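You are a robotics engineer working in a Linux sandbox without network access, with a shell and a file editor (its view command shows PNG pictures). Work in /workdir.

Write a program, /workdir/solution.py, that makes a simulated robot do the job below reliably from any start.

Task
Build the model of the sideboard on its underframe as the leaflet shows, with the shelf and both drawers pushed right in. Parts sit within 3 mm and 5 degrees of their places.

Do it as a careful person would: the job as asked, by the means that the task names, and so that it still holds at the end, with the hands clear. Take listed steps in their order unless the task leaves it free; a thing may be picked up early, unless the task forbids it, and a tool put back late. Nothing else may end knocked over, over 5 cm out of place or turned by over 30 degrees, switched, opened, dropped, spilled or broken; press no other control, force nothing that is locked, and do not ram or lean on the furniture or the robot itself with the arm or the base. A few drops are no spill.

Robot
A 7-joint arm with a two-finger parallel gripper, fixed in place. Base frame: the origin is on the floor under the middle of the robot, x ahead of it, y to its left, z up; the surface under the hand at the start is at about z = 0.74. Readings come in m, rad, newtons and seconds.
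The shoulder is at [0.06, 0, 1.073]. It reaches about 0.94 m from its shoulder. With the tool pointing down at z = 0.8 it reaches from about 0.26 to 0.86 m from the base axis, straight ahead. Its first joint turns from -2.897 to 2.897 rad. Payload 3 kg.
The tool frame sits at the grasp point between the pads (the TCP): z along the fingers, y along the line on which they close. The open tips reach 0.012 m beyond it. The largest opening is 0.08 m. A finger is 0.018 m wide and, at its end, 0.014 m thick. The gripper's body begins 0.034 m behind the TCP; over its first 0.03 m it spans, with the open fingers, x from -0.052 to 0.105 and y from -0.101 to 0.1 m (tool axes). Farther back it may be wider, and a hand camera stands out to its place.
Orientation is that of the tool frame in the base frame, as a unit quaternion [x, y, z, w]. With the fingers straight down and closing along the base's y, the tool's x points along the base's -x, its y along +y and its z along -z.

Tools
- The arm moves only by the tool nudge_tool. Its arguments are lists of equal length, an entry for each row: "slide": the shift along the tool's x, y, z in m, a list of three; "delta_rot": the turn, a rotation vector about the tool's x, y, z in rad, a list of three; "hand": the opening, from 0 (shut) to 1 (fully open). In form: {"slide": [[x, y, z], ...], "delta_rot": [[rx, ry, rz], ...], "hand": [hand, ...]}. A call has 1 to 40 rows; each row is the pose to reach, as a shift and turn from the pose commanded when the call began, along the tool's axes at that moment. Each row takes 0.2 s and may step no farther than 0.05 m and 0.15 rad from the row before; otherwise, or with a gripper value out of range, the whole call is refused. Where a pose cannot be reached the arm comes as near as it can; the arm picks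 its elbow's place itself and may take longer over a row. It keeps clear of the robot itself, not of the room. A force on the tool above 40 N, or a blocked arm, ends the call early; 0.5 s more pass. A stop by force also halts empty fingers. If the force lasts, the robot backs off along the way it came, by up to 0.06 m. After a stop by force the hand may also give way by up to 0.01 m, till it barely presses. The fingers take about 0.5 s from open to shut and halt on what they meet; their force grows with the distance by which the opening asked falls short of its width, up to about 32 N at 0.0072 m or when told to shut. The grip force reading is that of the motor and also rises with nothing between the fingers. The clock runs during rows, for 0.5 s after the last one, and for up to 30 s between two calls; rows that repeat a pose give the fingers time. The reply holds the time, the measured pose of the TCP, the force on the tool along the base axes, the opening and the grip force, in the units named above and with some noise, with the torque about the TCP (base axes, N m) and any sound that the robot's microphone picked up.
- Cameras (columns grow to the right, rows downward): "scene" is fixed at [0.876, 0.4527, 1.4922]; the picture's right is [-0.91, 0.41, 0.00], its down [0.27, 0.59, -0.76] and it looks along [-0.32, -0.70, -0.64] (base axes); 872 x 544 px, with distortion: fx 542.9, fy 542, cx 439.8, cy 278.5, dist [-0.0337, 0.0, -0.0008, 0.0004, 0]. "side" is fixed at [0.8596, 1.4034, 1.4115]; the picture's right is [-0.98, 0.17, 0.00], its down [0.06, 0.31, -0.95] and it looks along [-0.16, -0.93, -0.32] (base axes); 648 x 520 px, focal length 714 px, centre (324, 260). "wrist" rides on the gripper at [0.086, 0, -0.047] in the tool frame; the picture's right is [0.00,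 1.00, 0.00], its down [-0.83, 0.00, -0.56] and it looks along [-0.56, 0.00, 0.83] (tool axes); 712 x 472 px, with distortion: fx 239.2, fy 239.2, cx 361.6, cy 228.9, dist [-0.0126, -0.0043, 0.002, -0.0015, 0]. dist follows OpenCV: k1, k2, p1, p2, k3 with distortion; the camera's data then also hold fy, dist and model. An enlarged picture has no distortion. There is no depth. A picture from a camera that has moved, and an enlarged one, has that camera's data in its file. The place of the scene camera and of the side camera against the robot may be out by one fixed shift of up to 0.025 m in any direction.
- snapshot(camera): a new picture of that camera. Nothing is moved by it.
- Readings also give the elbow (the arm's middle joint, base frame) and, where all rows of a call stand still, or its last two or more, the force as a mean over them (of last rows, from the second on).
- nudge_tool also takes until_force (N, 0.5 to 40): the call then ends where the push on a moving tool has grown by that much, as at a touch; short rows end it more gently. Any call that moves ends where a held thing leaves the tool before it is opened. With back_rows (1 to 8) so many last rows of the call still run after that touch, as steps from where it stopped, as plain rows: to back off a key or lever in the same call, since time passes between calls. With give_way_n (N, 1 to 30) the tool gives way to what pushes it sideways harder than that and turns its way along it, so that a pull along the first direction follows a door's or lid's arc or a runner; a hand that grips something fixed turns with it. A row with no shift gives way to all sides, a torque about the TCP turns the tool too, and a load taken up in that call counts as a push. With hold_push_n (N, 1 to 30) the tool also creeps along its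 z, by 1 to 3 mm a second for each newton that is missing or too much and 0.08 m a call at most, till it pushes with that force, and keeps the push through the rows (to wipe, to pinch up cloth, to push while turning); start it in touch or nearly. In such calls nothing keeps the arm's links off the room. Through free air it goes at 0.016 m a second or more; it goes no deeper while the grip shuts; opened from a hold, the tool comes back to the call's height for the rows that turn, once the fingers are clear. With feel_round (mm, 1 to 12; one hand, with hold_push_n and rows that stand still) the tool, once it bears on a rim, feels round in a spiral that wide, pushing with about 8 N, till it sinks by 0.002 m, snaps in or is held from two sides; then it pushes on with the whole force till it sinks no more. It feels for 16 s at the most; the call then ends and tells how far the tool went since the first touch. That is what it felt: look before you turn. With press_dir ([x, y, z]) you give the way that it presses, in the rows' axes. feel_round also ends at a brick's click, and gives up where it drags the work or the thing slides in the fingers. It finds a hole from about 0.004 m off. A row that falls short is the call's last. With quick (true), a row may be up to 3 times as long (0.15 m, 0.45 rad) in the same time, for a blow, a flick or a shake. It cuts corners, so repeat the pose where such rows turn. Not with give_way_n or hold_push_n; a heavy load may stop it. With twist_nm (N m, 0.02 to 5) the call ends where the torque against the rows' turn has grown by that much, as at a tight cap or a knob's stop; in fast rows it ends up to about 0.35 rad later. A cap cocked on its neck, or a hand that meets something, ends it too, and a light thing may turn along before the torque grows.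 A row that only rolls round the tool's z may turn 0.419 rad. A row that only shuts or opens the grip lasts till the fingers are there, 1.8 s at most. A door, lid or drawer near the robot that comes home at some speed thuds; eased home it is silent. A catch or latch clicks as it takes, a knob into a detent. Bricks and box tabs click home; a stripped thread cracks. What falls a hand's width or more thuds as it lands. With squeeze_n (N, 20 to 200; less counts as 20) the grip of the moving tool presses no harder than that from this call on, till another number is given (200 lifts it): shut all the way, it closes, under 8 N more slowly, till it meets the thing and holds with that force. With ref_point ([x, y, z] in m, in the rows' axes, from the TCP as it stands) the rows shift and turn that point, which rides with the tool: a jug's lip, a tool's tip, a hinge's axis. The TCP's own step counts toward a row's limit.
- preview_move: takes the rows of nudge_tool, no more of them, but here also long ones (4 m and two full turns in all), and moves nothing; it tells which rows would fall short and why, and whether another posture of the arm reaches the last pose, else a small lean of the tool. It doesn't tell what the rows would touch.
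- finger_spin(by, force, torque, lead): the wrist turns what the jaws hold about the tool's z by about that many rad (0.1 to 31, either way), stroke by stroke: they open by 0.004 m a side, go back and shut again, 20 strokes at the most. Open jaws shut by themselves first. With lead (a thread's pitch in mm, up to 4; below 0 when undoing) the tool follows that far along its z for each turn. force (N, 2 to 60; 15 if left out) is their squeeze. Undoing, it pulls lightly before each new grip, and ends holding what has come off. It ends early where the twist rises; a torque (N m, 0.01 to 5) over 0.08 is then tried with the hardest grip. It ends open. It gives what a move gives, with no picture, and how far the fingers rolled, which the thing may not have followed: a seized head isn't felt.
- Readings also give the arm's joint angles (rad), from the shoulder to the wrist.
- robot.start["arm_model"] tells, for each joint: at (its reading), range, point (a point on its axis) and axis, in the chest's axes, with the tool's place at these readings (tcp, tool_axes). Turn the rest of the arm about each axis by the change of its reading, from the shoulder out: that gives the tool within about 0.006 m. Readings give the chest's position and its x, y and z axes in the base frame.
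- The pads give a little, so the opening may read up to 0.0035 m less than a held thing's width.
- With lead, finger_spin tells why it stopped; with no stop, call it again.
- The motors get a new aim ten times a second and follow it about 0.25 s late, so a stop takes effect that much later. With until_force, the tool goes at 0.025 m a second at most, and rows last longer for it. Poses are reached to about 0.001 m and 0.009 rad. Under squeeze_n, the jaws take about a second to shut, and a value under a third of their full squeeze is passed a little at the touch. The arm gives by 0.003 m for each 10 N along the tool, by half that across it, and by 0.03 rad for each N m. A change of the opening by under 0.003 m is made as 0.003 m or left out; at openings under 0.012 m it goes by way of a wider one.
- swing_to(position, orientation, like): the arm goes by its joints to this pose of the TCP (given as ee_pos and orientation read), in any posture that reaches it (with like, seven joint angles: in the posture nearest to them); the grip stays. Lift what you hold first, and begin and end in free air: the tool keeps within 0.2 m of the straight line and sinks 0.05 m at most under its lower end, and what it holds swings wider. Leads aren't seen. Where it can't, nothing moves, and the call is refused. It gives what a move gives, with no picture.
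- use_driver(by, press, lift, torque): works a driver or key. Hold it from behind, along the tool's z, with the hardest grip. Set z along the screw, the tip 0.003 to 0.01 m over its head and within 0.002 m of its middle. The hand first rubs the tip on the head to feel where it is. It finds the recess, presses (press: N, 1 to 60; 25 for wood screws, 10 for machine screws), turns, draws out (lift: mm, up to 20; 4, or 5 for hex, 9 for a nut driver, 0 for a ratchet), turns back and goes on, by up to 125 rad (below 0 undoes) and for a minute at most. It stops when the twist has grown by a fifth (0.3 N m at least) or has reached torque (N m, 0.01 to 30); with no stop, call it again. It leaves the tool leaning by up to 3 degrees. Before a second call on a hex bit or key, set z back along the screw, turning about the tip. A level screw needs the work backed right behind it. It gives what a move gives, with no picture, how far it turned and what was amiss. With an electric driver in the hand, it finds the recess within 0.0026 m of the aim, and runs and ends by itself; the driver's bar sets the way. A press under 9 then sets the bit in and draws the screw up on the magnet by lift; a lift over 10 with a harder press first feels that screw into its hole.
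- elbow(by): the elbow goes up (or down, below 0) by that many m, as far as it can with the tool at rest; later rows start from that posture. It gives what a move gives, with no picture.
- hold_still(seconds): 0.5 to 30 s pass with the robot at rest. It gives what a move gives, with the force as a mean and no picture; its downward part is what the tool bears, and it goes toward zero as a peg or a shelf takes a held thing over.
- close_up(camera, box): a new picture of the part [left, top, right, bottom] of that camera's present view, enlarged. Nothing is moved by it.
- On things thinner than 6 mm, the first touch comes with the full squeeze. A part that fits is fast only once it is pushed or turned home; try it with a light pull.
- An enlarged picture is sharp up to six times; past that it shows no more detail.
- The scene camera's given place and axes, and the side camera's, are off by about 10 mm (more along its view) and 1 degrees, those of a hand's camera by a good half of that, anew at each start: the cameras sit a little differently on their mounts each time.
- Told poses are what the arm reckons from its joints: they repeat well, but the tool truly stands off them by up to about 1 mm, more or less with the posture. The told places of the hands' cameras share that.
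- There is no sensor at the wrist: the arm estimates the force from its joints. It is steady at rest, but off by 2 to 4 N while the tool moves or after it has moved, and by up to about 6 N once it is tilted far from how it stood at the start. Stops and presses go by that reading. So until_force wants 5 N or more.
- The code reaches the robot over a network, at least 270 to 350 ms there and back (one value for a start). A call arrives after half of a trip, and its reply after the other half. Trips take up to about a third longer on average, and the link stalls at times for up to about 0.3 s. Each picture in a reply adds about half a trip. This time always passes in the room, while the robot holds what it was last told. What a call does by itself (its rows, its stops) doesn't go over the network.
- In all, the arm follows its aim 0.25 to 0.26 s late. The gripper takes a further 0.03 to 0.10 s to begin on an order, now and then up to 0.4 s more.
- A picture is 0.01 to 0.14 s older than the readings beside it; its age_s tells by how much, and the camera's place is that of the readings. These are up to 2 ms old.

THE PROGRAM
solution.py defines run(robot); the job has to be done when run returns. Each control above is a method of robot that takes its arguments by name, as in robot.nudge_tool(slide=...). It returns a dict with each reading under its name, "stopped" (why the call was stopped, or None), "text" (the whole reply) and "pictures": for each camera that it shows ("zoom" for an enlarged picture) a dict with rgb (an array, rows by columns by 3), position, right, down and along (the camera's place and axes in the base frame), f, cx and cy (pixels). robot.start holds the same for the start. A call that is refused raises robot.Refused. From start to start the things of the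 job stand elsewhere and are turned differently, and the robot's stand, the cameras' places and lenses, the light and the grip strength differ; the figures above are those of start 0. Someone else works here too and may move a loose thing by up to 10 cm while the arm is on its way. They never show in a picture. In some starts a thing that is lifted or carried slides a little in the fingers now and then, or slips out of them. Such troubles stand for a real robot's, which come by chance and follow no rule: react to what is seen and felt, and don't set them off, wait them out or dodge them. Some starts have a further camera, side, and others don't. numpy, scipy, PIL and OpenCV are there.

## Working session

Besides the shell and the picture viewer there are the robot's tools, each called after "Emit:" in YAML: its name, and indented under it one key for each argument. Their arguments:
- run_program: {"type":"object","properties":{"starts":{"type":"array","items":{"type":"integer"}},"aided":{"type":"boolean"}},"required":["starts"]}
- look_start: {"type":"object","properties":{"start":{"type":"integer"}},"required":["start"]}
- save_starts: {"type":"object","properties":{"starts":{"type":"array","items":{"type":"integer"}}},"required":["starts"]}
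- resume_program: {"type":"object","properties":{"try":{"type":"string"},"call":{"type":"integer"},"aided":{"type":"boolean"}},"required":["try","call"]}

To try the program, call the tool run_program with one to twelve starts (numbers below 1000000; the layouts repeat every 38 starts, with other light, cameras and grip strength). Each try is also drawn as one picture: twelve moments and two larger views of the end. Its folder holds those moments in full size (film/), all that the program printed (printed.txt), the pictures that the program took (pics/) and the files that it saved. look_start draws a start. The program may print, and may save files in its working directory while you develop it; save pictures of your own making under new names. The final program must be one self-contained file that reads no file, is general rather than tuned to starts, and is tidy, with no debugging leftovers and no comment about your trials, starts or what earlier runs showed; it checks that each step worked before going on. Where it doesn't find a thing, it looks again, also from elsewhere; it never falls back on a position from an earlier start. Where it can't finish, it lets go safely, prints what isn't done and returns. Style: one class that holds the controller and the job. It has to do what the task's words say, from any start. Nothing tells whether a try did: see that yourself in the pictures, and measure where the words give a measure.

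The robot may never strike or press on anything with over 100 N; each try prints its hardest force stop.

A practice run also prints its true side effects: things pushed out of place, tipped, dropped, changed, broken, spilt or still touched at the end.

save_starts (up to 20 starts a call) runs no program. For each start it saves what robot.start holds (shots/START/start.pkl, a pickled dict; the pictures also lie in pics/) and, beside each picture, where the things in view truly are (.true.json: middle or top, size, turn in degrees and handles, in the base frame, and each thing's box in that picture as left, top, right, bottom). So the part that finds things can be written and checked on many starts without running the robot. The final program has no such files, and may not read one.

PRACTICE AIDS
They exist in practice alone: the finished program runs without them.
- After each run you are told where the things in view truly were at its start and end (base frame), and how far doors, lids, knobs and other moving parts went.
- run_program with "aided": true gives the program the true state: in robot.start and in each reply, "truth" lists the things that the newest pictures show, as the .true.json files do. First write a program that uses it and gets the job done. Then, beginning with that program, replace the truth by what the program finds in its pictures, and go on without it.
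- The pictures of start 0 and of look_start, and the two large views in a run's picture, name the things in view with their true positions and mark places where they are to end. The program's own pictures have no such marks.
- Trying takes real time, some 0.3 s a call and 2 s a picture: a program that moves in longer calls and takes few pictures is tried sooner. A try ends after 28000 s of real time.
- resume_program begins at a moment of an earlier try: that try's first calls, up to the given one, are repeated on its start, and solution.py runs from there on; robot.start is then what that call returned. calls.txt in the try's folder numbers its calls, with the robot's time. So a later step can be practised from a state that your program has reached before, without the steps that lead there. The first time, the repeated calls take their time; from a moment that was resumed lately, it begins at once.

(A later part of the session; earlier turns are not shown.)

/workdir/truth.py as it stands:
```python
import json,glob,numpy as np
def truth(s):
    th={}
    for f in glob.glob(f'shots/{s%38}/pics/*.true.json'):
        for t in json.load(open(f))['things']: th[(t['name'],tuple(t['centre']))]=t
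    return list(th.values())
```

```bash
cd /workdir && cat src/50_robot.py src/60_handle.py
```

```text
# ---------------------------------------------------------------- the job

LYING = np.array([5 * MM, 5 * MM, 0.3 * MM, 0.002, 0.002, 0.1])
ROBOT_COLUMN = (EYE, np.array([box((-150, 170), 280, (0, 1200))]))


class Stuck(Exception):
    """The job can't go on."""


class Lost(Exception):
    """The part is no longer in the fingers."""


class Sideboard:
    """Drives the arm and builds the model."""

    def __init__(self, robot):
        self.robot = robot
        self.reply = robot.start
        self.offset = np.zeros(3)
        self.offsets = []
        self.aim = self.tool()
        self.aim_doubt = 1.0
        self.opening = WIDEST
        self.correction = EYE
        self.lens = make_view(robot.start["pictures"]["wrist"], WIDEST, EYE)
        self.table = TABLE_HEIGHT
        self.things = []
        self.model = None
        self.held = None
        self.hold = EYE

    # ------------------------------------------------------------ moving

    def tool(self):
        """The measured pose of the tool, in the frame in which the wrist camera is told."""
        return pose(self.reply["ee_pos"] + self.offset, Rotation.from_quat(self.reply["orientation"]).as_matrix())

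    def send(self, rows, free=True, **options):
        """Go through these poses; tells whether the arm got to the last one.

        Rows count from the commanded pose, which is never told, so it is reckoned along and
        drawn toward the readings whenever the tool stands free.
        """
        while rows:
            steps = list(itertools.takewhile(lambda step: norm(rotvec(step)) < 2.9, (inv(self.aim) @ row for row in rows[:ROWS])))
            self.reply = self.robot.nudge_tool(slide=[step[:3, 3].tolist() for step in steps],
                                               delta_rot=[rotvec(step).tolist() for step in steps],
                                               hand=[self.opening / WIDEST] * len(steps), **options)
            self.aim, rows = rows[len(steps) - 1], rows[len(steps):]
            miss = inv(self.aim) @ self.tool()
            if self.reply["stopped"] or norm(miss[:3, 3]) > 0.012 or norm(rotvec(miss)) > 0.06:
                self.aim, self.aim_doubt = self.tool(), 1.0
                return False
            if free:
                way = max(norm(step[:3, 3]) for step in steps)
                shift_doubt = self.aim_doubt * (1 + (way / 0.08) ** 2)
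                self.aim = self.aim @ pose(miss[:3, 3] * shift_doubt / (1 + shift_doubt),
                                           rotvec(miss) * self.aim_doubt / (1 + self.aim_doubt))
                self.aim_doubt = self.aim_doubt / (1 + self.aim_doubt) + 0.002
        return True

    def line(self, goal, step=0.02, rest=1, **options):
        return self.send(rows_between(self.aim, goal, step) + [goal] * rest, **options)

    def set_hand(self, opening, **options):
        self.opening = float(np.clip(opening, 0, WIDEST))
        self.send([self.aim], free=False, **options)

    def moving_solids(self, tools, opening=None, hold=None):
        """The hand, and the part in it, at each of these tool poses."""
        boxes = hand_boxes(max(self.opening, self.reply["gripper_width"]) if opening is None else opening)
        solids = [(tool, boxes) for tool in tools]
        if self.held and opening is None:
            solids += [(tool @ self.hold, SHAPES[self.held.kind].hull[None]) for tool in tools]
        return solids

    def stands(self, thing, without=()):
        return not any(thing is other for other in (self.held, *without))

    def solids(self, *without):
        """All that stands on the table."""
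        return [solid for thing in self.things if self.stands(thing, without) for solid in placed(SHAPES[thing.kind], thing.pose)]

    def obstacles(self, *without):
        return self.solids(*without) + [ROBOT_COLUMN, (flat(0, 0, self.table), np.array([box(3000, 3000, (-100, 0))]))]

    def travel(self, goal):
        """Go up, round the robot clear of all things, and down to the goal."""
        start, end = to_polar(self.aim), to_polar(goal)
        obstacles = self.obstacles()
        if norm(goal[:3, 3] - self.aim[:3, 3]) > 0.15:
            obstacles.append((flat(0, 0, self.table), np.array([box(3000, 3000, (0, 70))])))
        best = None
        for height, radius in itertools.product(max(start[2], end[2]) + np.array([0, 0.03, 0.06, 0.1, 0.15, 0.2, 0.27]), (None, 0.5, 0.42)):
            stops = [np.r_[p[0], r or p[1], height, p[3:]] for p, r in ((start, None), (start, radius), (end, radius), (end, None))]
            rows = [row for a, b in zip(stops, stops[1:]) if np.any(a != b) for row in rows_around(a, b)]
            room = clearance(self.moving_solids(rows or [goal]), obstacles)
            if best is None or room > best[0] + 2 * MM:
                best = room, from_polar(*stops[0]), rows
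            if room > 0.015:
                break
        _, raised, rows = best
        rise = rows_between(self.aim, raised, 0.03) + [raised] if raised[2, 3] > self.aim[2, 3] + MM else []
        rows = rise + rows
        rows += rows_between(rows[-1] if rows else self.aim, goal, 0.03)
        return self.send(rows + [goal])

    # ------------------------------------------------------------ seeing

    def look(self, points=None):
        """A view from the wrist, enlarged to these points if any are given."""
        reply = None
        if points is not None:
            view = self.lens
            view.pose = self.tool() @ CAMERA_MOUNT @ self.correction
            size = np.array(view.image.shape[1::-1])
            pixels = project(view, points)
            pixels = pixels[in_picture(view, pixels)]
            if len(pixels):
                low, high = pixels.min(0), pixels.max(0)
                half = size / 2 * np.clip(((high - low + 30) / size).max(), 0.17, 1)
                middle = np.clip((low + high) / 2, half, size - half)
                if half[0] < 0.42 * size[0]:
                    reply = self.robot.close_up(camera="wrist", box=np.r_[middle - half, middle + half].astype(int).tolist())
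        reply = reply or self.robot.snapshot(camera="wrist")
        view = make_view(next(iter(reply["pictures"].values())), self.reply["gripper_width"], self.correction)
        self.offsets.append(view.tool[:3, 3] - self.reply["ee_pos"])
        change = np.median(self.offsets[-9:], 0) - self.offset
        self.offset, self.aim = self.offset + change, shifted(self.aim, change)
        if self.held:
            view.hand += placed(SHAPES[self.held.kind], view.tool @ self.hold)
        return view

    def add(self, kind, where, base=None, seat=None):
        self.things.append(SimpleNamespace(kind=kind, pose=where, base=base, seat=seat))
        return self.things[-1]

    def all_of(self, kind):
        return [thing for thing in self.things if thing.kind == kind]

    def members(self, base):
        return [thing for thing in self.things if thing.base is base]

    def whole(self, base):
        """The shape of a thing with all that sits in it."""
        return join([(SHAPES[base.kind], EYE)] + [(SHAPES[part.kind], inv(base.pose) @ part.pose) for part in self.members(base)])

    def shift_whole(self, base, where):
        change = where @ inv(base.pose)
        for thing in [base] + self.members(base):
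            thing.pose = change @ thing.pose

    def find(self, views, shape, levels, middle, reach, without=(), two_ways=True, base=None):
        """Places on the table for a shape, clear of the known things and of each other, the best first."""
        base = flat(0, 0, self.table) if base is None else base
        others = self.solids(*without)
        taken = [(thing.pose, SHAPES[thing.kind].hull[None]) for thing in self.things if self.stands(thing, without)] + [ROBOT_COLUMN]
        fits, seen = [], []
        for guess in likely_poses(views, shape, base, self.table + np.array(levels) * MM, middle, reach, np.pi if two_ways else 2 * np.pi):
            if clearance([(guess, shape.hull[None])], taken) > -8 * MM:
                guess = search_pose(views, shape, guess, others, (5 * MM, 5 * MM, 0, 0, 0, 0.04), 4)
                fits += [fit_pose(views, shape, guess @ turn, others, LYING) for turn in (EYE, HALF_TURN)[:1 + two_ways]]
        for fit in sorted(fits, key=lambda fit: -fit.support):
            if fit.count > 40 and clearance([(fit.pose, shape.hull[None])], taken) > -8 * MM:
                seen.append(fit)
                taken.append((fit.pose, shape.hull[None]))
        return seen

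    def survey(self):
        """Look over the table, learn how the camera sits, and find the kit."""
        scene = self.robot.start["pictures"]["scene"]
        spot = scene["position"] + scene["along"] * (self.table - scene["position"][2]) / scene["along"][2]
        bearing = np.arctan2(*(spot - SHOULDER)[1::-1])
        middle = from_polar(bearing, 0.45, self.table)[:3, 3]
        side = 1 if to_polar(self.aim)[0] > bearing else -1
        self.line(shifted(self.aim, UP * (1.1 - self.aim[2, 3])), 0.04, 0)
        tours = ([(0.65 * side, 0.38, 1.08), (0.55 * side, 0.54, 1.1, 0.9 * side), (0.1 * side, 0.52, 1.08, 1.7), (0, 0.42, 1.1, 3.0, 0, -0.3),
                  (0, 0.36, 1.04), (-0.1 * side, 0.52, 1.08, -1.5), (-0.55 * side, 0.54, 1.1, -0.9 * side), (-0.65 * side, 0.38, 1.08)],
                 [(-side, 0.5, 1.06, 0.8), (-0.3 * side, 0.45, 1.03, 0.5), (0.3 * side, 0.45, 1.03, -0.5), (side, 0.5, 1.06, -0.8)])
        views = []
        for tour in tours:
            for turn, *rest in tour:
                self.travel(from_polar(bearing + turn, *rest))
                views.append(self.look())
            self.correction, self.table, marks = calibrate(views, middle)
            if marks > 60 and self.find_kit(views, middle):
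                return
        raise Stuck("the kit was not found on the table")

    def find_kit(self, views, middle):
        self.things = []
        for kind, number, least in (("bottom board", 2, 0.7), ("top board", 2, 0.7), ("underframe", 1, 0.65), ("upright rack", 1, 0.55),
                                    ("panel rack", 1, 0.55), ("drawer", 2, 0.62), ("leaflet", 1, 0.6)):
            contents = RACK_CONTENTS.get(kind, [])
            shape = join([(SHAPES[kind], EYE)] + [(SHAPES[name], in_slot(k)) for k, name in enumerate(contents)])
            fits = self.find(views, shape, LEVELS[kind], middle, 0.65, two_ways=kind not in ("upright rack", "leaflet"))[:number]
            if len(fits) < number or fits[-1].support < least:
                return False
            for fit in fits:
                if kind == "underframe" and fit.pose[:3, 1] @ (fit.pose[:3, 3] - SHOULDER) < 0:
                    fit.pose = fit.pose @ HALF_TURN
                base = self.add(kind, fit.pose)
                for k, name in enumerate(contents):
                    self.add(name, fit.pose @ in_slot(k), base, in_slot(k))
        self.model = self.all_of("underframe")[0]
        return True

    def measure(self, views, thing, spread, search=None, whole=False):
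        """Fit a thing, or the thing with all that sits in it, to the views; nothing is changed by it."""
        shape = self.whole(thing) if whole else SHAPES[thing.kind]
        others = self.solids(thing, *(self.members(thing) if whole else ()))
        where = thing.pose if search is None else search_pose(views, shape, thing.pose, others, search)
        return fit_pose(views, shape, where, others, spread, thing.pose)

    def locate(self, view, base):
        """Bring a thing on the table, with all that sits in it, up to date from this view."""
        fit = self.measure([view], base, LYING, (4 * MM, 4 * MM, 0, 0, 0, 0.025), whole=True)
        if fit.count < 40 or fit.support < 0.55:
            return False
        self.shift_whole(base, fit.pose)
        return True

    def seek(self, base):
        """Look round for a thing that is no longer where it stood."""
        shape, members = self.whole(base), self.members(base)
        levels = (36, 47) if base is self.model else LEVELS[base.kind]
        bearing, radius = to_polar(base.pose)[:2]
        views = []
        for reach, tour in ((0.14, ((-0.12, -0.06, 0.5), (0.12, -0.06, -0.5))), (0.3, ((0.25, 0.0, -1.0), (0, -0.18, 0), (-0.25, 0.0, 1.0)))):
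            for sideways, outward, twist in tour:
                near = np.clip(radius + outward, 0.3, 0.72)
                self.travel(from_polar(bearing + sideways / near, near, self.table + 0.29, twist))
                views.append(self.look())
            fits = self.find(views, shape, levels, base.pose[:3, 3], reach, [base] + members, False, base.pose)
            if fits and fits[0].support > 0.6:
                turned = fit_pose(views, shape, fits[0].pose @ HALF_TURN, self.solids(base, *members), LYING)
                for fit in (fits[0], turned):
                    fit.support += 0.03 * fit.pose[:3, 0] @ base.pose[:3, 0]
                self.shift_whole(base, max(fits[0], turned, key=lambda fit: fit.support).pose)
                return
        raise Stuck(f"the {base.kind} was not found again")

    def measure_hold(self, view):
        """See how the part sits in the fingers: it may have slid along the pads and turned about their axis."""
        shape = SHAPES[self.held.kind]
        in_hand = join([(shape, self.hold)])
        in_hand.weight *= 1 + 4 * np.abs(in_hand.along[:, 1])
        bare = SimpleNamespace(**{**vars(view), "hand": view.hand[:1]})
        fit = fit_pose([bare], in_hand, view.tool, [], np.array([0.2 * MM, 0.5 * MM, 0.2 * MM, 0.0015, 0.002, 0.0015]))
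        least = fit.support + 0.06
        log('     kept %.2f %s' % (fit.support, pv(inv(view.tool) @ fit.pose)))  #DEV
        slides = [pose(-view.tool[2, :3] * (1, 0, 1) * sink * MM, (0, turn, 0)) for sink in (0, 8, 16, 24) for turn in (0, -0.14, 0.14)]
        for slide in slides[:1 if fit.support > 0.78 else None]:
            slid = view.tool @ slide
            for share in (1, 0.4):
                slid = search_pose([bare], in_hand, slid, [], np.array([5 * MM, 0, 5 * MM, 0, 0.08, 0]) * share, 7)
            slid = fit_pose([bare], in_hand, slid, [], np.array([2 * MM, 0.3 * MM, 2 * MM, 0.0015, 0.03, 0.0015]))
            if slid.support > least and slid.count > 40:
                fit, least = slid, slid.support
        self.hold = inv(view.tool) @ fit.pose @ self.hold
        view.hand = bare.hand + placed(shape, view.tool @ self.hold)
        return fit

    # ------------------------------------------------------------ handling

    def strain(self, tool):
        """Zero where the arm gets to this pose with ease, above one where it may not."""
        twist = to_polar(tool)[3]
        return (max(0, stretch(tool) - ARM_LENGTH + 0.02) / 0.012
                + max(0, TWIST_LIMITS[0] + 0.3 - twist, twist - TWIST_LIMITS[1] + 0.3) / 0.7)

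    def crowding(self, tool, opening, *without):
        """Zero where the hand has room at this pose, above one where it would touch something."""
        room = clearance(self.moving_solids([tool], opening), self.solids(*without))
        return max(0, 4 * MM - room) / (4 * MM) + 0.1 * max(0, 0.02 - room) / 0.02

    def choose(self, parts, seats, grips, opening):
        """The part, seat and grip that are easiest for the arm at both ends of the way."""
        def cost(option):
            part, seat, grip = option
            start, end = part.pose @ grip, self.model.pose @ seat @ grip
            return (self.strain(start) + self.strain(end) + self.crowding(start, opening, part)
                    + 0.03 * abs(to_polar(start)[3] - to_polar(end)[3]) + 0.03 * abs(to_polar(end)[3]))
        return min(itertools.product(parts, seats, grips), key=cost)

    def take(self, part, grip, opening, width, rise):
        """Look at a part from above its grip, close on it and lift it; tells whether that worked."""
        base = part.base or part
        self.opening = opening
        self.travel(shifted(part.pose @ grip, UP * 0.07))
        view = self.look(apply(base.pose, SHAPES[base.kind].points) if base is not part else None)
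        if not self.locate(view, base):
            self.seek(base)
            return False
        if base is not part:
            part.pose = self.measure([view], part, np.array([0.3 * MM, 2 * MM, 0.2 * MM, 0.002, 0.004, 0.004])).pose
        goal = part.pose @ grip
        depth = apply(part.pose, SHAPES[part.kind].points)[:, 2].max() - goal[2, 3] + 0.012
        self.line(shifted(goal, UP * (depth + 6 * MM)))
        if not self.line(goal, 4 * MM, until_force=9):
            return False
        self.set_hand(0)
        if abs(self.reply["gripper_width"] - width + 1.5 * MM) > 2.6 * MM:
            return False
        off = inv(self.tool()) @ goal
        self.held, self.hold, part.base = part, pose(off[:3, 3] * (1, 0, 1), rotvec(off) * (0, 1, 0)) @ inv(grip), None
        self.send(rows_between(self.aim, shifted(self.aim, UP * rise), 0.012))
        return True

    def sight(self, seat, aside, points):
        """From beside the seat, see both the part in the hand and the model."""
        self.travel(shifted(self.model.pose @ seat @ inv(self.hold), self.model.pose[:3, :3] @ aside))
        view = self.look(None if points is None else apply(self.model.pose, points))
        self.measure_hold(view)
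        self.locate(view, self.model)
        return view

    def steady(self, goal, tolerance, axes=(1, 1, 1)):
        """Go to the goal, and turn off it and back till the tool's attitude is right about the given axes."""
        self.line(goal)
        for _ in range(6):
            error = rotvec(inv(goal) @ self.tool())
            if norm(error * axes) < tolerance:
                break
            self.send([goal @ pose(turn=-error / norm(error) * 0.012)] + [goal] * 2)

    def let_go(self, opening, seat):
        part = self.held
        part.pose, part.base, part.seat = self.tool() @ self.hold, self.model, seat
        self.set_hand(opening)
        self.held = None
        return part
```

```bash
cd /workdir && cat src/90_dev.py; cat x/e5.py; cat ik.py; cat dev.py; cat t_find.py; ls x; ls tries* 2>/dev/null | head -40
```

```text
import pickle, time, traceback, os
np.set_printoptions(suppress=True, precision=2, linewidth=200)
LOG = open('log.txt', 'w')
def log(*a):
    print(*a, file=LOG, flush=True)
def pv(a):
    return '[%s | %s]' % (' '.join('%.2f' % v for v in a[:3, 3] * 1e3), ' '.join('%.1f' % v for v in rotvec(a) * 1e3))
class Spy:
    def __init__(s, robot, n): s.r = robot; s.n = n; s.start = robot.start; s.Refused = robot.Refused
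    def __getattr__(s, name):
        def call(**kw):
            r = getattr(s.r, name)(**kw); s.n += 1
            return r
        return call
def overlay(v, items, name):
    im = np.ascontiguousarray(v.image[..., ::-1].clip(0, 255).astype(np.uint8))
    for pts, col in items:
        for u in project(v, pts):
            if abs(u).max() < 1e4: cv2.circle(im, tuple((u * 16).astype(int)), 10, col, -1, cv2.LINE_AA, 4)
    cv2.imwrite(name, im, [cv2.IMWRITE_JPEG_QUALITY, 90])
_fit = fit_pose
def fit_pose(views, shape, where, others, spread, expected=None):
    r = _fit(views, shape, where, others, spread, expected)
    if len(views) == 1 and r.count and hasattr(views[0], 'marks'):
        views[0].marks.append((apply(r.pose, shape.points[r.detail[0][0][1]]), [(0, 255, 0), (255, 0, 255), (0, 255, 255), (255, 255, 0)][len(views[0].marks) % 4]))
    return r
class Dev(Sideboard):
    last = None; resumed = False
    def flush(s):
        if s.last is not None and s.last.marks: overlay(s.last, s.last.marks, 'fit%04d.jpg' % s.last.n)
    def look(s, points=None):
        s.flush(); v = super().look(points); v.marks = []; v.n = s.robot.n; s.last = v
        log('%4d look f%.0f off %s' % (s.robot.n, v.fx, pv(inv(s.tool()) @ v.tool)))
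        return v
    def send(s, rows, free=True, **o):
        g = rows[-1]; r = super().send(rows, free, **o); p = s.reply
        rel = pv(inv(s.model.pose) @ s.tool() @ s.hold) if s.held and norm((s.tool() - s.model.pose)[:2, 3]) < 0.25 else ''
        e = s.tool(); F = p.get('mean force', p['force'])
        log('%4d t%.0f send n%d %s err %s F%s T%s w%.1f %s %s' % (s.robot.n, p['time'], len(rows), o or '', pv(pose(e[:3, 3] - g[:3, 3], e[:3, :3] @ g[:3, :3].T)), list(F), list(p['torque']), p['gripper_width'] * 1e3, rel, p['stopped'] or ('' if r else 'MISS')))
        extra = [k for k in p if k not in KEYS]
        if extra: log('      ', {k: p[k] for k in extra})
        return r
    def measure(s, views, thing, *a, **k):
        r = super().measure(views, thing, *a, **k)
        log('     measure %s%s sup %.2f n%d d %s doubt %s' % (thing.kind, '+' if k.get('whole') else '', r.support, r.count, pv(inv(thing.pose) @ r.pose), r.doubt * 1e3))
        return r
    def measure_hold(s, view, *a, **k):
        h = s.hold; r = super().measure_hold(view, *a, **k)
        log('     hold sup %.2f n%d d(tool) %s doubt %s' % (r.support, r.count, pv(s.hold @ inv(h)), r.doubt * 1e3))
        return r
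    def ck(s, label=''):
        d = {k: v for k, v in vars(s).items() if k not in ('robot', 'last')}
        d['reply'] = {k: v for k, v in s.reply.items() if k != 'pictures'}
        d['lens'] = SimpleNamespace(**{**vars(s.lens), 'image': np.zeros((472, 712, 1), np.uint8)})
        pickle.dump(d, open('ck%04d.pkl' % s.robot.n, 'wb')); log('CK', s.robot.n, label, 'real %.0f' % (time.time() - T0))
    def ext(s, P, size, cam='scene'):
        pic = s.fixed.get(cam)
        if pic is None: return
        d = np.array(P) - pic['position']; z = d @ pic['along']; u = pic['f'] * d @ pic['right'] / z + pic['cx']; v = pic['f'] * d @ pic['down'] / z + pic['cy']; w = pic['f'] * size / z
        try: s.robot.close_up(camera=cam, box=[int(max(0, u - w)), int(max(0, v - w * .62)), int(min(u + w, 2 * pic['cx'] - 20)), int(min(v + w * .62, 2 * pic['cy'] - 20))])
        except s.robot.Refused as e: log('ext refused', e)
KEYS = {'stops so far', 'stopped', 'text', 'time', 'ee_pos', 'orientation', 'force', 'torque', 'gripper_width', 'finger_force', 'joint angles', 'elbow', 'chest position', 'chest axes', 'pictures', 'mean force', 'truth', "joints allow a turn about the tool's z of"}
T0 = time.time()
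def run(robot):
    if robot.start['time'] > 1:
        import glob
        cks = [(f, pickle.load(open(f, 'rb'))) for f in sorted(glob.glob('/workdir/runs/*/ck*.pkl'), reverse=True)]
        f, d = min(cks, key=lambda c: norm(np.subtract(c[1]['reply']['ee_pos'], robot.start['ee_pos'])) + 1e-4 * abs(c[1]['reply']['time'] - robot.start['time']))
        log('resumed', f)
        job = Dev.__new__(Dev); vars(job).update(d); job.robot = Spy(robot, int(f[-8:-4])); job.resumed = True
    else:
        job = Dev(Spy(robot, 0)); job.fixed = {k: {a: b for a, b in p.items() if a != 'rgb'} for k, p in robot.start['pictures'].items()}
    try:
        main(job)
    except Exception:
        log(traceback.format_exc()); print(traceback.format_exc()[-600:])
    job.flush(); log('END real %.0f' % (time.time() - T0))
def main(s):
    D=pickle.load(open('/workdir/layouts.pkl','rb')); _,m,r=min(D.values(),key=lambda d:norm(d[0]-s.fixed['scene']['position']))
    s.line(shifted(s.aim,UP*0.05))
    for y,z,b in ((-140,90,15),(-75,72,30),(-60,96,30),(-100,72,30),(-140,90,25),(-140,90,30),(-140,90,40),(-140,90,45)):
        G=m@grip_at(39,y,z,np.pi/2,-np.radians(b))
        s.send(rows_around(to_polar(s.aim),to_polar(shifted(G,UP*0.15))))
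        ok=s.line(G,0.03); log('POSE',y,z,b,ok,'%.1f'%(norm((s.tool()-G)[:3,3])*1e3),s.reply['joint angles'])
        s.line(shifted(s.aim,UP*0.15),0.04)
        s.send(rows_around(to_polar(s.aim),to_polar(m@grip_at(0,0,260,np.pi/2))))
from dev import *
M=pickle.load(open('shots/0/start.pkl','rb'))['arm_model']; AT=np.array(M['at']); RG=np.array(M['range']); PT=np.array(M['point'])+[0,0,1.0731]; AX=np.array(M['axis']); AX/=norm(AX)[:,None]
T0=pose(np.array(M['tcp'])+[0,0,1.0731],Rotation.from_matrix(np.array(M['tool_axes']).T).as_matrix())
def rod(a,t):
    K=np.array([[0,-a[2],a[1]],[a[2],0,-a[0]],[-a[1],a[0],0]]); return np.eye(3)+np.sin(t)*K+(1-np.cos(t))*K@K
def fk(q):
    R=np.eye(3);p=np.zeros(3);P=[];A=[]
    for i in range(7):
        P.append(R@PT[i]+p);A.append(R@AX[i]); r=rod(AX[i],q[i]-AT[i]); p=p+R@(PT[i]-r@PT[i]); R=R@r
    T=np.eye(4);T[:3,:3]=R@T0[:3,:3];T[:3,3]=R@T0[:3,3]+p
    return T,np.array(P),np.array(A)
def ik(G,q=None):
    pol=to_polar(G)
    if q is None: q=np.array([pol[0],0.2,0,2.0,0,0.9,np.clip(-0.785-pol[3],-3.4,1.9)])
    for it in range(150):
        T,P,A=fk(q); e=np.r_[G[:3,3]-T[:3,3],0.2*Rotation.from_matrix(G[:3,:3]@T[:3,:3].T).as_rotvec()]
        J=np.vstack([np.cross(A,T[:3,3]-P).T,0.2*A.T]); Ji=J.T@np.linalg.inv(J@J.T+1e-4*np.eye(6))
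        g=np.exp(-(q-RG[:,0])/0.15)-np.exp(-(RG[:,1]-q)/0.15)
        d=Ji@e+(np.eye(7)-Ji@J)@g*0.1*(it<120); q=np.clip(q+d*min(1,0.25/norm(d)),RG[:,0],RG[:,1])
    m=np.minimum(q-RG[:,0],RG[:,1]-q)
    return (m.min() if norm(e)<0.001 else -norm(e)*10),m.argmin()+1,q
def layout(s):
    T=truth(s); u=[t for t in T if 'underframe' in t['name']][0]; m=flat(*u['centre'][:2],0.74,np.radians(u['yaw']))
    if m[:3,1]@(m[:3,3]-SHOULDER)<0: m=m@HALF_TURN
    g=sorted([t for t in T if 'grooved' in t['name']],key=lambda t:np.hypot(t['centre'][0]-.06,t['centre'][1]))[0]
    r=flat(*g['centre'][:2],0.74,np.radians(g['yaw']))
    if r[:3,0]@(r[:3,3]-SHOULDER)<0: r=r@HALF_TURN
    return m,r@flat(0.0875,0)
if __name__=='__main__':
  for s in range(38):
    m,r=layout(s); sh=r@in_slot(5); o=[]
    for yaw,b in ((np.pi,45),(np.pi,55),(0,35)):
        G=sh@grip_at(0,0,70,yaw,np.radians(b)*(1 if yaw else -1)); assert G[:3,2]@sh[:3,0]>0
        o.append('%5.2f/%d'%ik(G)[:2])
    o.append('|')
    for yaw,b in ((0,45),(0,35),(np.pi,55)):
        G=m@grip_at(39,-140,90,np.pi/2+yaw,np.radians(b)*(1 if yaw else -1)); assert G[:3,2]@m[:3,1]>0
        o.append('%5.2f/%d'%ik(G)[:2])
    pm=to_polar(m@grip_at(0,0,0,np.pi/2)); pr=to_polar(sh@grip_at(0,0,0))
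    print(s,'model r%.2f tw%5.2f shelf r%.2f tw%5.2f'%(pm[1],pm[3],pr[1],pr[3]),*o)
import pickle,sys,glob,time,json
exec(compile(''.join(open(f).read() for f in sorted(glob.glob('/workdir/src/[0-8]*.py'))),'src','exec'))
from mont import mont
from truth import truth
np.set_printoptions(suppress=True,precision=2,linewidth=200)
def surveys():
    return {int(f.split('start')[1].split('/')[0]):f for f in sorted(glob.glob('runs/00[89]*/survey.pkl'))}
def middle(s):
    sc=pickle.load(open(f'shots/{s%38}/start.pkl','rb'))['pictures']['scene']; q=sc['position']+sc['along']*(0.74-sc['position'][2])/sc['along'][2]
    return from_polar(np.arctan2(q[1],q[0]-.06),0.45,0)[:3,3]
def draw(v,items,scale=1,col=(0,255,0)):
    im=cv2.resize(v.image[...,::-1].clip(0,255).astype(np.uint8),None,fx=scale,fy=scale,interpolation=cv2.INTER_CUBIC)
    for sh,w,oth in items:
        for u in project(v,apply(w,sh.points[visible_edges(v,sh,w,oth)])):
            cv2.circle(im,tuple((((u+0.5)*scale-0.5)*16).astype(int)),12,col,-1,cv2.LINE_AA,4)
    return im
from dev import *
C=pickle.load(open('cals.pkl','rb')); S=surveys()
ims=[]
for s in map(int,sys.argv[1:]):
    V=[make_view(d['pic'],0.08,C[s][0]) for d in pickle.load(open(S[s],'rb'))]; m=middle(s); t=time.time(); print('start',s,end=': ')
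    job=Sideboard(SimpleNamespace(start=pickle.load(open(f'shots/{s}/start.pkl','rb')))); ok=job.find_kit(V,m)
    T=truth(s); e=[]
    for th in job.things:
        c=[norm(np.array(t['centre'][:2])-th.pose[:2,3]) for t in T if th.kind.split()[0] in t['name'] and th.kind.split()[-1] in t['name']]
        if c: e.append(min(c)*1e3)
    print(ok,'maxerr %.1f'%max(e),'%.0fs'%(time.time()-t))
    pickle.dump(job.things,open(f'v/things{s}.pkl','wb'))
    G=level_grid(m,0.8,0.003,0.75); T=[top_view(v,G) for v in V]; A=np.ma.median(np.ma.array([t[0] for t in T],mask=~np.array([t[1] for t in T])[...,None].repeat(3,-1)),0).filled(0)[...,::-1].astype(np.uint8).copy()
    for th in job.things:
        for p in (apply(th.pose,SHAPES[th.kind].points)[:,:2]-G[0,0,:2])/0.003:
            if 0<p.min() and p.max()<len(A): A[int(p[0]),int(p[1])]=(0,255,0)
    cv2.imwrite(f'v/top{s}.png',A[::-1,::-1])
e1.py
e2.py
e3.py
e4.py
e5.py
```

```bash
cd /workdir && cat x/e2.py x/e3.py x/e4.py | head -150; cat q2.py; cat truth.py; ls runs; ls v | head -80; ls runs/011_start1 | head -30; python3 -c "
import json
d=json.load(open('shots/0/pics/000_scene.true.json')) if False else None
import glob
print(glob.glob('shots/0/**',recursive=True))
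"
```

```text
def main(s):
    s.reply=s.robot.start; s.aim=s.tool(); s.opening=0
    s.send(rows_around(to_polar(s.aim),np.array([0.75,0.68,1.15,np.pi/2,0.3,-1.6])))
    s.ext(s.aim[:3,3]+[0.125,-0.08,0],0.05,'side'); s.ext(s.aim[:3,3],0.05,'side')
def aim(s,seat,x):
    side=-np.sign(x) or 1
    s.travel(shifted(s.model.pose@seat@inv(s.hold),s.model.pose[:3,:3]@[side*0.011,0,0.018]))
    v=s.look()
    s.measure_hold(v); s.locate(v,s.model)
    slots=[]
    for b in sorted(s.all_of('bottom board'),key=lambda b:b.seat[1,3]):
        f=s.measure([v],b,np.array([.4,.4,.2,2,1,2])*MM); slots.append(apply(f.pose@inv(b.seat),[x*MM,b.seat[1,3],0.0365]))
    loc=apply(inv(s.model.pose),slots); log('slots',loc[0]*1e3,loc[1]*1e3)
    d=loc[1]-loc[0]; return s.model.pose@flat(*loc.mean(0),np.arctan2(-d[0],d[1]))
def main(s):
    for b in s.all_of('bottom board'): b.pose=s.model.pose@b.seat
    kind,x='grooved upright',0
    if not s.held:
        part=s.all_of(kind)[1]; grip=grip_at(0,0,82.5,-np.pi/2)
        s.take(part,grip,0.016,0.007,0.05); aim(s,flat(0,0,0.0365,np.pi),0); s.ck('held')
    seat=flat(0,0,0.0365,np.pi)
    for mode in ('wig','feel'):
      for off in ((0,0),(1.5,0),(0,1.5),(-1.2,-1.2)):
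        log('TRIAL',mode,off)
        T=aim(s,seat,0)@flat(off[0]*MM,off[1]*MM)
        G=lambda dx,dy,z,tilt=0:T@pose((dx*MM,dy*MM,z*MM),(tilt,0,0))@HALF_TURN@inv(s.hold)
        if mode=='feel':
            s.line(G(0,0,13)); s.line(G(0,0,9),0.002)
            if (s.tool()-G(0,0,0))[2,3]>0.0097:
                s.send([s.aim]*3,free=False,hold_push_n=6,feel_round=3); s.aim=s.tool()
        else:
            t=0.04
            s.line(G(0,0,14.5,t)); 
            k=np.arange(1,37); r=0.6+2.2*k/36
            s.send([G(0,0,11,t)]+[G(a*np.cos(b),a*np.sin(b),9.7,t) for a,b in zip(r,k*np.pi/4)]+[G(0,0,9.7,t)],free=False)
            k=np.arange(1,13)
            s.send([G(0.7*np.sin(b*np.pi/2),1.5*np.cos(b*np.pi/2),9.7-b*0.2,t*(1-b/16)) for b in k]+[G(0,0,7.3)]*2,free=False)
        log('RESULT z %.1f'%((s.tool()-G(0,0,0))[2,3]*1e3))
        s.line(shifted(s.aim,UP*0.015),0.003)
def aim(s,seat,x):
    side=-np.sign(x) or 1
    s.travel(shifted(s.model.pose@seat@inv(s.hold),s.model.pose[:3,:3]@[side*0.011,0,0.018]))
    v=s.look()
    s.measure_hold(v); s.locate(v,s.model)
    slots=[]
    for b in sorted(s.all_of('bottom board'),key=lambda b:b.seat[1,3]):
        f=s.measure([v],b,np.array([.4,.4,.2,2,1,2])*MM); slots.append(apply(f.pose@inv(b.seat),[x*MM,b.seat[1,3],0.0365]))
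    loc=apply(inv(s.model.pose),slots); log('slots',loc[0]*1e3,loc[1]*1e3)
    d=loc[1]-loc[0]; return s.model.pose@flat(*loc.mean(0),np.arctan2(-d[0],d[1]))
def main(s):
    s.hold=inv(grip_at(0,0,82.5,-np.pi/2))
    seat=flat(0,0,0.0365,np.pi); rng=np.random.default_rng(1)
    for k in range(32):
        if k%4==0: T=aim(s,seat,0)
        if k==0: s.ext(s.aim[:3,3]-UP*0.05,0.07); 
        G=lambda dx,dy,z:T@pose((dx*MM,dy*MM,z*MM))@HALF_TURN@inv(s.hold)
        o=rng.uniform(-1.1,1.1,2)*((1,0) if k%2 else (0,1))
        s.send([G(*o,13),G(*o,12),G(*o,12)]); a=inv(T)@s.tool()@s.hold
        s.line(G(*o,8),0.002,free=False); b=inv(T)@s.tool()@s.hold
        log('TAP %s hover %s yaw %.1f after %s F %.1f'%(o,a[:3,3]*1e3,wrap(yaw_of(a)-np.pi)*1e3,b[:3,3]*1e3,s.reply['force'][2]))
        s.send([G(*o,12.5)]*2)
from dev import *
C=pickle.load(open('cals.pkl','rb')); S=surveys(); ims=[]
for s in S:
    V=[make_view(d['pic'],0.08,C[s][0]) for d in pickle.load(open(S[s],'rb'))]
    for r in [t for t in pickle.load(open(f'v/things{s}.pkl','rb')) if t.kind=='drawer']:
        X,Y=np.meshgrid(np.arange(-45,45,.6),np.arange(55,-55,-.6)); G=apply(r.pose,np.stack([X,Y,0*X+38.7],-1)*MM).astype(np.float32)
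        ok=[v for v in V if top_view(v,G)[1].all()]; v=min(ok,key=lambda v:norm(v.pose[:3,3]-r.pose[:3,3]))
        im=top_view(v,G)[0][...,::-1].clip(0,255).astype(np.uint8).copy(); cv2.putText(im,'%d r%.2f'%(s,to_polar(r.pose)[1]),(2,14),0,0.5,(0,255,255)); ims.append(im)
mont(ims,8,'v/a.png',1.0)
import json,glob,numpy as np
def truth(s):
    th={}
    for f in glob.glob(f'shots/{s%38}/pics/*.true.json'):
        for t in json.load(open(f))['things']: th[(t['name'],tuple(t['centre']))]=t
    return list(th.values())
003_start2
004_start1
005_start1
006_start1
007_start1
008_start0
008_start13
008_start2
008_start33
009_start1
009_start15
009_start19
009_start21
009_start24
009_start29
009_start31
009_start35
009_start6
009_start9
010_start0
010_start1
011_start0
011_start1
011_start2
011_start6
012_start0
013_start1
014_start1
015_start1
016_start1
017_start0
017_start10
017_start29
a.png
b.png
c.png
l1
l2
things0.pkl
things1.pkl
things13.pkl
things15.pkl
things19.pkl
things2.pkl
things21.pkl
things24.pkl
things29.pkl
things31.pkl
things33.pkl
things35.pkl
things6.pkl
things9.pkl
top0.png
top1.png
top13.png
top15.png
top19.png
top2.png
top21.png
top24.png
top29.png
top31.png
top33.png
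top35.png
top6.png
top9.png
calls.txt
ck0018.pkl
ck0032.pkl
ck0047.pkl
film
film.png
fit0020.jpg
fit0026.jpg
fit0029.jpg
fit0032.jpg
fit0035.jpg
fit0041.jpg
fit0044.jpg
fit0047.jpg
log.txt
pics
printed.txt
solution.py
['shots/0/', 'shots/0/start.pkl', 'shots/0/pics', 'shots/0/pics/000_wrist.true.json', 'shots/0/pics/000_scene.png', 'shots/0/pics/000_side.true.json', 'shots/0/pics/000_wrist.json', 'shots/0/pics/000_scene.json', 'shots/0/pics/000_scene.true.json', 'shots/0/pics/000_wrist.png', 'shots/0/pics/000_side.json', 'shots/0/pics/000_side.png']
```

View /workdir/start0/pics/000_scene.png

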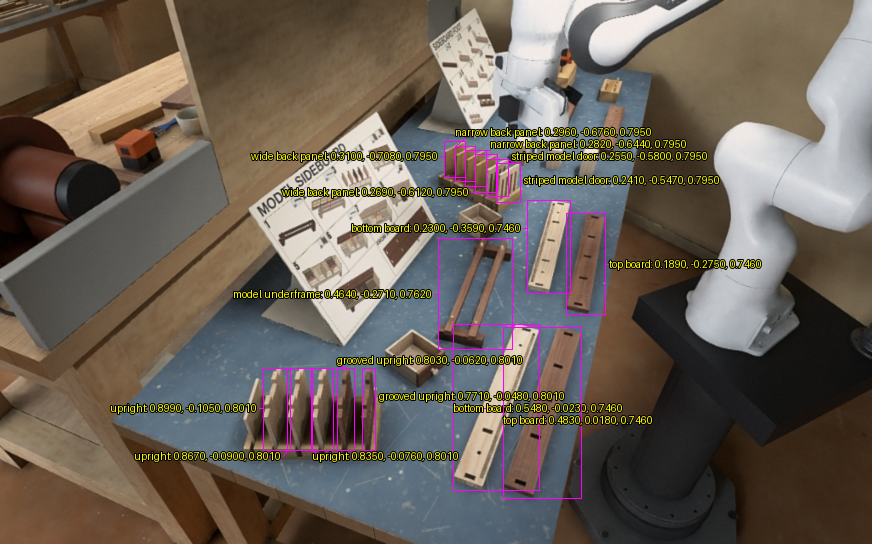

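```bash
cd /workdir && ls v/l1 v/l2 pics old; cat x/e1.py; cat runs/011_start1/log.txt | cut -c1-220 | head -90; cat runs/011_start1/printed.txt | head -20
```

```text
v/l1
v/l2

old:
calan.py
calan2.py
dim2.py
dim3.py
lib0.py
main0.py
p_survey.py
reach.py
st.py
tr.py

pics:
def board(s, kind, seat0, depth):
    while True:
        parts=[p for p in s.all_of(kind) if p.base is None]
        part,seat,grip=s.choose(parts,[seat0],[grip_at(0,0,23-depth,y) for y in (0,np.pi)],0.052)
        if s.take(part,grip,0.052,0.0446,0.05): break
    side=np.sign((seat@grip)[0,0])
    s.sight(seat,np.array([side*0.04,-np.sign(seat[1,3])*0.04,0.04]),None)
    goal=s.model.pose@seat@inv(s.hold)
    s.steady(shifted(goal,UP*0.012),0.004)
    s.line(shifted(goal,UP*(0.0055 if depth<6 else 0.0005)),0.002,until_force=6)
    s.measure_hold(s.look())
    s.let_go(0.052,seat); part.pose=s.model.pose@seat
    s.line(shifted(s.aim,UP*0.08))
    v=s.look(); s.locate(v,s.model); part.pose=s.measure([v],part,np.array([.5,.5,2,10,10,4])*MM).pose
def main(s):
    s.survey(); s.ck('surveyed')
    if abs(s.fixed['scene']['position'][1]-0.4527)<0.001:
        for part in s.all_of('top board'):
            grip=min([grip_at(0,0,14,y) for y in (0,np.pi)],key=lambda g:abs(to_polar(part.pose@g)[3]-1.5))
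            log('take',s.take(part,grip,0.052,0.0446,0.05)); log('yaw',yaw_of(part.pose), 'hold', pv(s.hold))
            b=1.05; s.travel(from_polar(b,0.45,1.15,np.pi/2))
            s.travel(from_polar(b,0.65,1.2,np.pi/2,0,-1.55)); s.ext(s.aim[:3,3],0.2,'side')
            s.travel(from_polar(b,0.45,1.15,np.pi/2))
            s.travel(shifted(part.pose@grip,UP*0.02)); s.line(part.pose@grip,0.003); s.set_hand(0.052); s.held=None
    board(s,'bottom board',flat(0,0.0225,0.036),9); s.ck('b1')
    board(s,'bottom board',flat(0,-0.0225,0.036,np.pi),5); s.ck('b2')
   1 t1 send n3  err [-0.50 -0.20 0.20 | -0.0 -2.0 0.0] F[1.1, 0.5, -0.2] T[-0.17, 0.04, -0.01] w80.0  
   2 t4 send n8  err [-0.29 -0.15 0.20 | -1.4 3.8 0.1] F[-0.2, -0.6, 0.6] T[0.08, -0.11, 0.09] w80.0  
   3 look f239 off [0.00 0.00 0.00 | -0.9 -1.4 -2.4]
   4 t7 send n10  err [0.48 0.40 -0.30 | -0.2 -5.7 0.9] F[-0.44, 0.1, -0.57] T[-0.26, -0.18, 0.07] w80.0  
   5 look f239 off [0.19 0.12 -0.11 | -0.5 -1.2 -1.9]
   6 t10 send n8  err [-0.22 -0.63 0.41 | -2.8 -0.4 -0.4] F[0.5, 0.6, 0.7] T[-0.08, 0.12, 0.29] w80.0  
   7 look f239 off [0.05 -0.01 -0.05 | -0.2 -2.5 -1.0]
   8 t14 send n14  err [0.43 0.39 -0.08 | -2.3 1.7 0.5] F[0.57, -0.31, -0.19] T[-0.03, 0.04, 0.05] w80.0  
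   9 look f239 off [0.09 -0.10 -0.15 | 2.1 0.3 0.0]
  11 t22 send n25  err [0.17 0.24 -0.05 | -3.9 -2.1 0.2] F[-0.7, 0.0, 0.7] T[0.1, -0.12, 0.12] w80.0  
  12 look f239 off [0.01 -0.20 -0.16 | -2.9 0.3 -3.2]
  13 t26 send n17  err [0.08 -0.20 -0.63 | 2.8 0.0 -1.6] F[0.04, 0.62, 0.15] T[-0.2, 0.0, 0.04] w80.0  
  14 look f239 off [0.03 -0.09 -0.06 | 0.0 0.8 -2.4]
  15 t30 send n10  err [0.25 -0.08 -0.07 | 5.9 -2.3 2.8] F[-0.33, 0.35, -0.5] T[0.02, -0.08, 0.22] w80.0  
  16 look f239 off [0.08 0.42 0.00 | 0.5 1.7 -1.9]
  17 t32 send n8  err [-0.38 -0.14 0.20 | -2.5 -1.3 1.1] F[-0.1, 0.8, -0.4] T[0.06, -0.04, 0.26] w80.0  
  18 look f239 off [-0.31 0.18 0.09 | -0.5 2.6 0.2]
CK 18 surveyed real 103
  19 t68 send n18  err [0.21 1.55 -0.39 | 3.0 0.4 0.6] F[-0.4, -0.2, -0.5] T[-0.03, -0.18, 0.31] w52.0  
  20 look f239 off [-0.33 -0.01 0.14 | -0.4 1.4 -0.5]
     measure bottom board+ sup 0.92 n526 d [0.79 0.53 -0.37 | -0.3 1.1 -0.2] doubt [0.08 0.04 0.13 1.97 1.   0.46]
  21 t70 send n4  err [0.13 0.17 0.10 | 1.9 0.2 -2.0] F[0.8, -0.6, 0.4] T[0.07, 0.15, 0.18] w52.0  
  22 t72 send n5 {'until_force': 9} err [0.03 -0.23 -0.23 | 1.9 0.2 0.8] F[1.1, 0.0, 1.5] T[-0.07, 0.11, 0.17] w52.0  
  23 t73 send n1  err [0.03 -0.22 -0.41 | 1.8 0.2 -2.1] F[0.55, 0.22, 1.4] T[-0.05, -0.12, 0.19] w44.1  
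  24 t75 send n5  err [0.13 -0.02 0.29 | 1.8 0.2 -2.1] F[-0.1, -0.1, -4.2] T[0.08, -0.01, -0.17] w44.1  
  25 t78 send n13  err [0.19 0.58 -0.50 | -0.4 -0.2 0.3] F[0.3, 0.6, -1.0] T[-0.25, 0.04, 0.12] w44.1 [-40.56 -17.28 75.49 | 0.2 -0.4 0.3] 
  26 look f239 off [-0.17 0.12 -0.00 | 0.3 -0.1 -2.8]
     hold sup 0.63 n437 d(tool) [0.25 0.42 -0.35 | 1.6 -4.2 1.9] doubt [0.03 0.06 0.04 3.77 0.66 0.53]
     measure underframe+ sup 0.53 n13 d [1.46 0.97 0.01 | 0.0 0.1 3.5] doubt [ 0.72  3.63  0.3   2.    2.   30.68]
  27 t81 send n5  err [-0.35 0.07 -0.40 | 1.0 1.3 -0.3] F[-0.1, 0.1, -1.2] T[0.0, 0.07, 0.1] w44.1 [-0.12 22.15 47.60 | -1.3 1.0 -0.3] 
  28 t83 send n7 {'until_force': 6} err [0.05 0.07 0.10 | 1.0 1.3 -0.3] F[-0.2, 0.1, -0.4] T[-0.12, -0.09, 0.13] w44.1 [-0.09 22.53 36.60 | -1.3 1.0 -0.3] 
  29 look f239 off [-0.17 -0.23 0.10 | 0.0 1.3 -3.1]
     hold sup 0.64 n441 d(tool) [-0.00 -0.02 -0.01 | 0.8 -1.3 -0.2] doubt [0.03 0.05 0.04 3.76 0.66 0.52]
  30 t85 send n1  err [0.04 0.07 0.19 | 0.9 1.2 -0.2] F[-0.16, 0.05, 0.43] T[-0.12, -0.09, 0.13] w52.0 [-0.03 22.51 36.71 | -2.1 -0.3 -0.1] 
  31 t87 send n5  err [-0.46 0.07 0.79 | 0.9 1.2 -0.2] F[0.2, 1.3, -2.0] T[-0.3, -0.03, 0.0] w52.0  
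  32 look f239 off [0.00 0.03 0.44 | 0.0 1.7 -3.0]
     measure underframe+ sup 0.88 n788 d [-0.01 -0.09 0.39 | 0.9 -0.8 2.7] doubt [0.09 0.07 0.1  1.65 0.86 0.39]
     measure bottom board sup 0.91 n552 d [0.06 0.07 0.07 | 8.5 1.2 0.4] doubt [0.07 0.07 0.17 7.67 1.38 0.49]
CK 32 b1 real 160
  34 t94 send n25  err [-0.51 -0.44 0.37 | -2.5 1.9 2.6] F[0.6, 0.1, 2.0] T[-0.13, 0.02, 0.19] w52.0  
  35 look f239 off [-0.06 0.23 -0.12 | 0.8 -1.4 -0.7]
     measure bottom board+ sup 0.92 n539 d [0.38 0.60 -0.05 | 0.2 1.6 -0.9] doubt [0.08 0.04 0.13 1.96 1.03 0.47]
  36 t96 send n4  err [0.62 -0.37 0.23 | -0.9 1.7 0.6] F[1.1, 0.0, 0.0] T[-0.1, 0.04, 0.07] w52.0  
  37 t98 send n4 {'until_force': 9} err [-0.38 -0.47 0.42 | -0.9 1.7 3.5] F[0.9, 0.2, 0.9] T[0.02, 0.04, 0.24] w52.0  
  38 t100 send n1  err [-0.26 -0.55 0.29 | -0.9 1.6 3.3] F[0.58, 0.31, 1.06] T[0.0, -0.05, 0.3] w43.7  
  39 t102 send n5  err [-0.26 -0.15 0.89 | -0.9 -1.2 0.4] F[-0.3, -0.9, -1.6] T[-0.05, -0.26, -0.26] w43.7  
  40 t106 send n17  err [-0.60 -0.16 -0.42 | 1.8 -0.7 -1.0] F[0.7, -1.2, -0.2] T[0.17, 0.03, 0.24] w43.7 [40.10 16.91 75.59 | 2.8 -1.2 3140.6] 
  41 look f239 off [0.26 0.15 -0.01 | 0.6 -0.7 -1.7]
     hold sup 0.71 n484 d(tool) [-0.13 0.41 0.76 | 3.5 -0.8 4.6] doubt [0.03 0.06 0.05 3.81 0.51 0.47]
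     measure underframe+ sup 0.93 n12 d [1.48 -0.12 0.00 | -0.0 0.0 0.8] doubt [0.25 0.3  0.3  2.   2.   2.36]
  42 t108 send n5  err [0.37 0.11 0.87 | -1.6 0.0 2.9] F[1.3, -0.5, -0.4] T[0.05, 0.07, 0.18] w43.7 [-0.07 -22.10 48.87 | 2.5 -0.2 -3138.7] 
  43 t110 send n5 {'until_force': 6} err [0.17 -0.79 2.57 | -4.3 -2.9 1.5] F[0.2, -0.8, 3.9] T[-0.2, 0.11, 0.19] w43.7 [0.87 -22.30 44.07 | 7.0 4.1 -3140.0] 
  44 look f239 off [-0.14 0.27 -0.02 | 1.2 -2.1 -2.8]
     hold sup 0.70 n489 d(tool) [-0.04 0.03 0.01 | 1.3 0.6 -0.1] doubt [0.03 0.06 0.05 3.71 0.53 0.49]
  45 t112 send n1  err [0.36 -0.75 2.63 | -1.2 -5.5 1.5] F[1.33, 0.56, 0.43] T[-0.11, 0.11, 0.26] w51.7 [0.81 -22.06 44.25 | 3.6 10.7 -3140.0] 
  46 t114 send n5  err [0.06 -0.15 -0.07 | 2.8 1.7 -0.0] F[0.6, 0.9, 0.0] T[-0.33, -0.02, 0.3] w51.7  
  47 look f239 off [0.07 -0.18 -0.00 | -0.1 -2.4 -2.7]
     measure underframe+ sup 0.92 n973 d [0.01 0.10 0.52 | 0.9 -1.2 1.8] doubt [0.07 0.07 0.08 1.67 0.73 0.4 ]
     measure bottom board sup 0.95 n540 d [0.44 0.24 -0.94 | 3.9 -5.3 -0.4] doubt [0.09 0.07 0.19 7.69 1.48 0.52]
CK 47 b2 real 198
END real 198
```

```bash
cd /workdir && file v/l1 v/l2 2>/dev/null; ls -la v/l1 v/l2; ls runs/003_start2/pics runs/004_start1/pics runs/005_start1/pics | head -80; python3 -c "
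from truth import truth
for t in truth(0): print({k:v for k,v in t.items() if k!='box'})
"
```

```text
-rw-r--r-- 1 agent agent 205 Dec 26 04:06 v/l1
-rw-r--r-- 1 agent agent 210 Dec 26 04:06 v/l2
runs/003_start2/pics:
000_scene.json
000_scene.png
000_side.json
000_side.png
000_wrist.json
000_wrist.png
001_zoom.json
001_zoom.png
002_zoom.json
002_zoom.png
003_zoom.json
003_zoom.png
004_zoom.json
004_zoom.png
005_zoom.json
005_zoom.png
006_zoom.json
006_zoom.png

runs/004_start1/pics:
000_scene.json
000_scene.png
000_side.json
000_side.png
000_wrist.json
000_wrist.png
003_wrist.json
003_wrist.png
004_zoom.json
004_zoom.png
007_wrist.json
007_wrist.png
008_zoom.json
008_zoom.png
012_wrist.json
012_wrist.png
013_zoom.json
013_zoom.png
015_wrist.json
015_wrist.png
016_zoom.json
016_zoom.png
019_wrist.json
019_wrist.png
020_zoom.json
020_zoom.png
022_wrist.json
022_wrist.png
023_zoom.json
023_zoom.png
026_wrist.json
026_wrist.png
027_zoom.json
027_zoom.png
029_wrist.json
029_wrist.png
030_zoom.json
030_zoom.png

runs/005_start1/pics:
000_scene.json
000_scene.png
000_side.json
000_side.png
000_wrist.json
000_wrist.png
002_wrist.json
002_wrist.png
004_wrist.json
004_wrist.png
007_wrist.json
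007_wrist.png
009_wrist.json
009_wrist.png
012_wrist.json
012_wrist.png
014_wrist.json
014_wrist.png
017_wrist.json
{'name': 'model underframe', 'centre': [0.464, -0.271, 0.762], 'size': [0.3, 0.084, 0.044], 'yaw': 49.0, 'tilt': 0, 'foot_top_z': [0.74, 0.784]}
{'name': 'bottom board', 'centre': [0.548, -0.023, 0.746], 'size': [0.342, 0.045, 0.011], 'yaw': -136.0, 'tilt': 0, 'foot_top_z': [0.74, 0.751]}
{'name': 'top board', 'centre': [0.483, 0.018, 0.746], 'size': [0.348, 0.045, 0.011], 'yaw': -137.0, 'tilt': 0, 'foot_top_z': [0.74, 0.751]}
{'name': 'bottom board', 'centre': [0.23, -0.359, 0.746], 'size': [0.342, 0.045, 0.011], 'yaw': 48.0, 'tilt': 0, 'foot_top_z': [0.74, 0.751]}
{'name': 'top board', 'centre': [0.189, -0.275, 0.746], 'size': [0.348, 0.045, 0.011], 'yaw': -132.0, 'tilt': 0, 'foot_top_z': [0.74, 0.751]}
{'name': 'upright', 'centre': [0.835, -0.076, 0.801], 'size': [0.007, 0.09, 0.107], 'yaw': 156.0, 'tilt': 0, 'foot_top_z': [0.748, 0.855]}
{'name': 'upright', 'centre': [0.867, -0.09, 0.801], 'size': [0.007, 0.09, 0.107], 'yaw': 156.0, 'tilt': 0, 'foot_top_z': [0.748, 0.855]}
{'name': 'grooved upright', 'centre': [0.771, -0.048, 0.801], 'size': [0.007, 0.09, 0.107], 'yaw': 156.0, 'tilt': 0, 'foot_top_z': [0.748, 0.855]}
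{'name': 'grooved upright', 'centre': [0.803, -0.062, 0.801], 'size': [0.007, 0.09, 0.107], 'yaw': 156.0, 'tilt': 0, 'foot_top_z': [0.748, 0.855]}
{'name': 'upright', 'centre': [0.899, -0.105, 0.801], 'size': [0.007, 0.09, 0.107], 'yaw': 156.0, 'tilt': 0, 'foot_top_z': [0.748, 0.855]}
{'name': 'wide back panel', 'centre': [0.269, -0.612, 0.795], 'size': [0.077, 0.005, 0.094], 'yaw': -157.0, 'tilt': 0, 'foot_top_z': [0.748, 0.842]}
{'name': 'narrow back panel', 'centre': [0.282, -0.644, 0.795], 'size': [0.07, 0.005, 0.094], 'yaw': -157.0, 'tilt': 0, 'foot_top_z': [0.748, 0.842]}
{'name': 'narrow back panel', 'centre': [0.296, -0.676, 0.795], 'size': [0.07, 0.005, 0.094], 'yaw': -157.0, 'tilt': 0, 'foot_top_z': [0.748, 0.842]}
{'name': 'wide back panel', 'centre': [0.31, -0.708, 0.795], 'size': [0.077, 0.005, 0.094], 'yaw': -157.0, 'tilt': 0, 'foot_top_z': [0.748, 0.842]}
{'name': 'striped model door', 'centre': [0.241, -0.547, 0.795], 'size': [0.077, 0.005, 0.094], 'yaw': -157.0, 'tilt': 0, 'foot_top_z': [0.748, 0.842]}
{'name': 'striped model door', 'centre': [0.255, -0.58, 0.795], 'size': [0.077, 0.005, 0.094], 'yaw': -157.0, 'tilt': 0, 'foot_top_z': [0.748, 0.842]}
```

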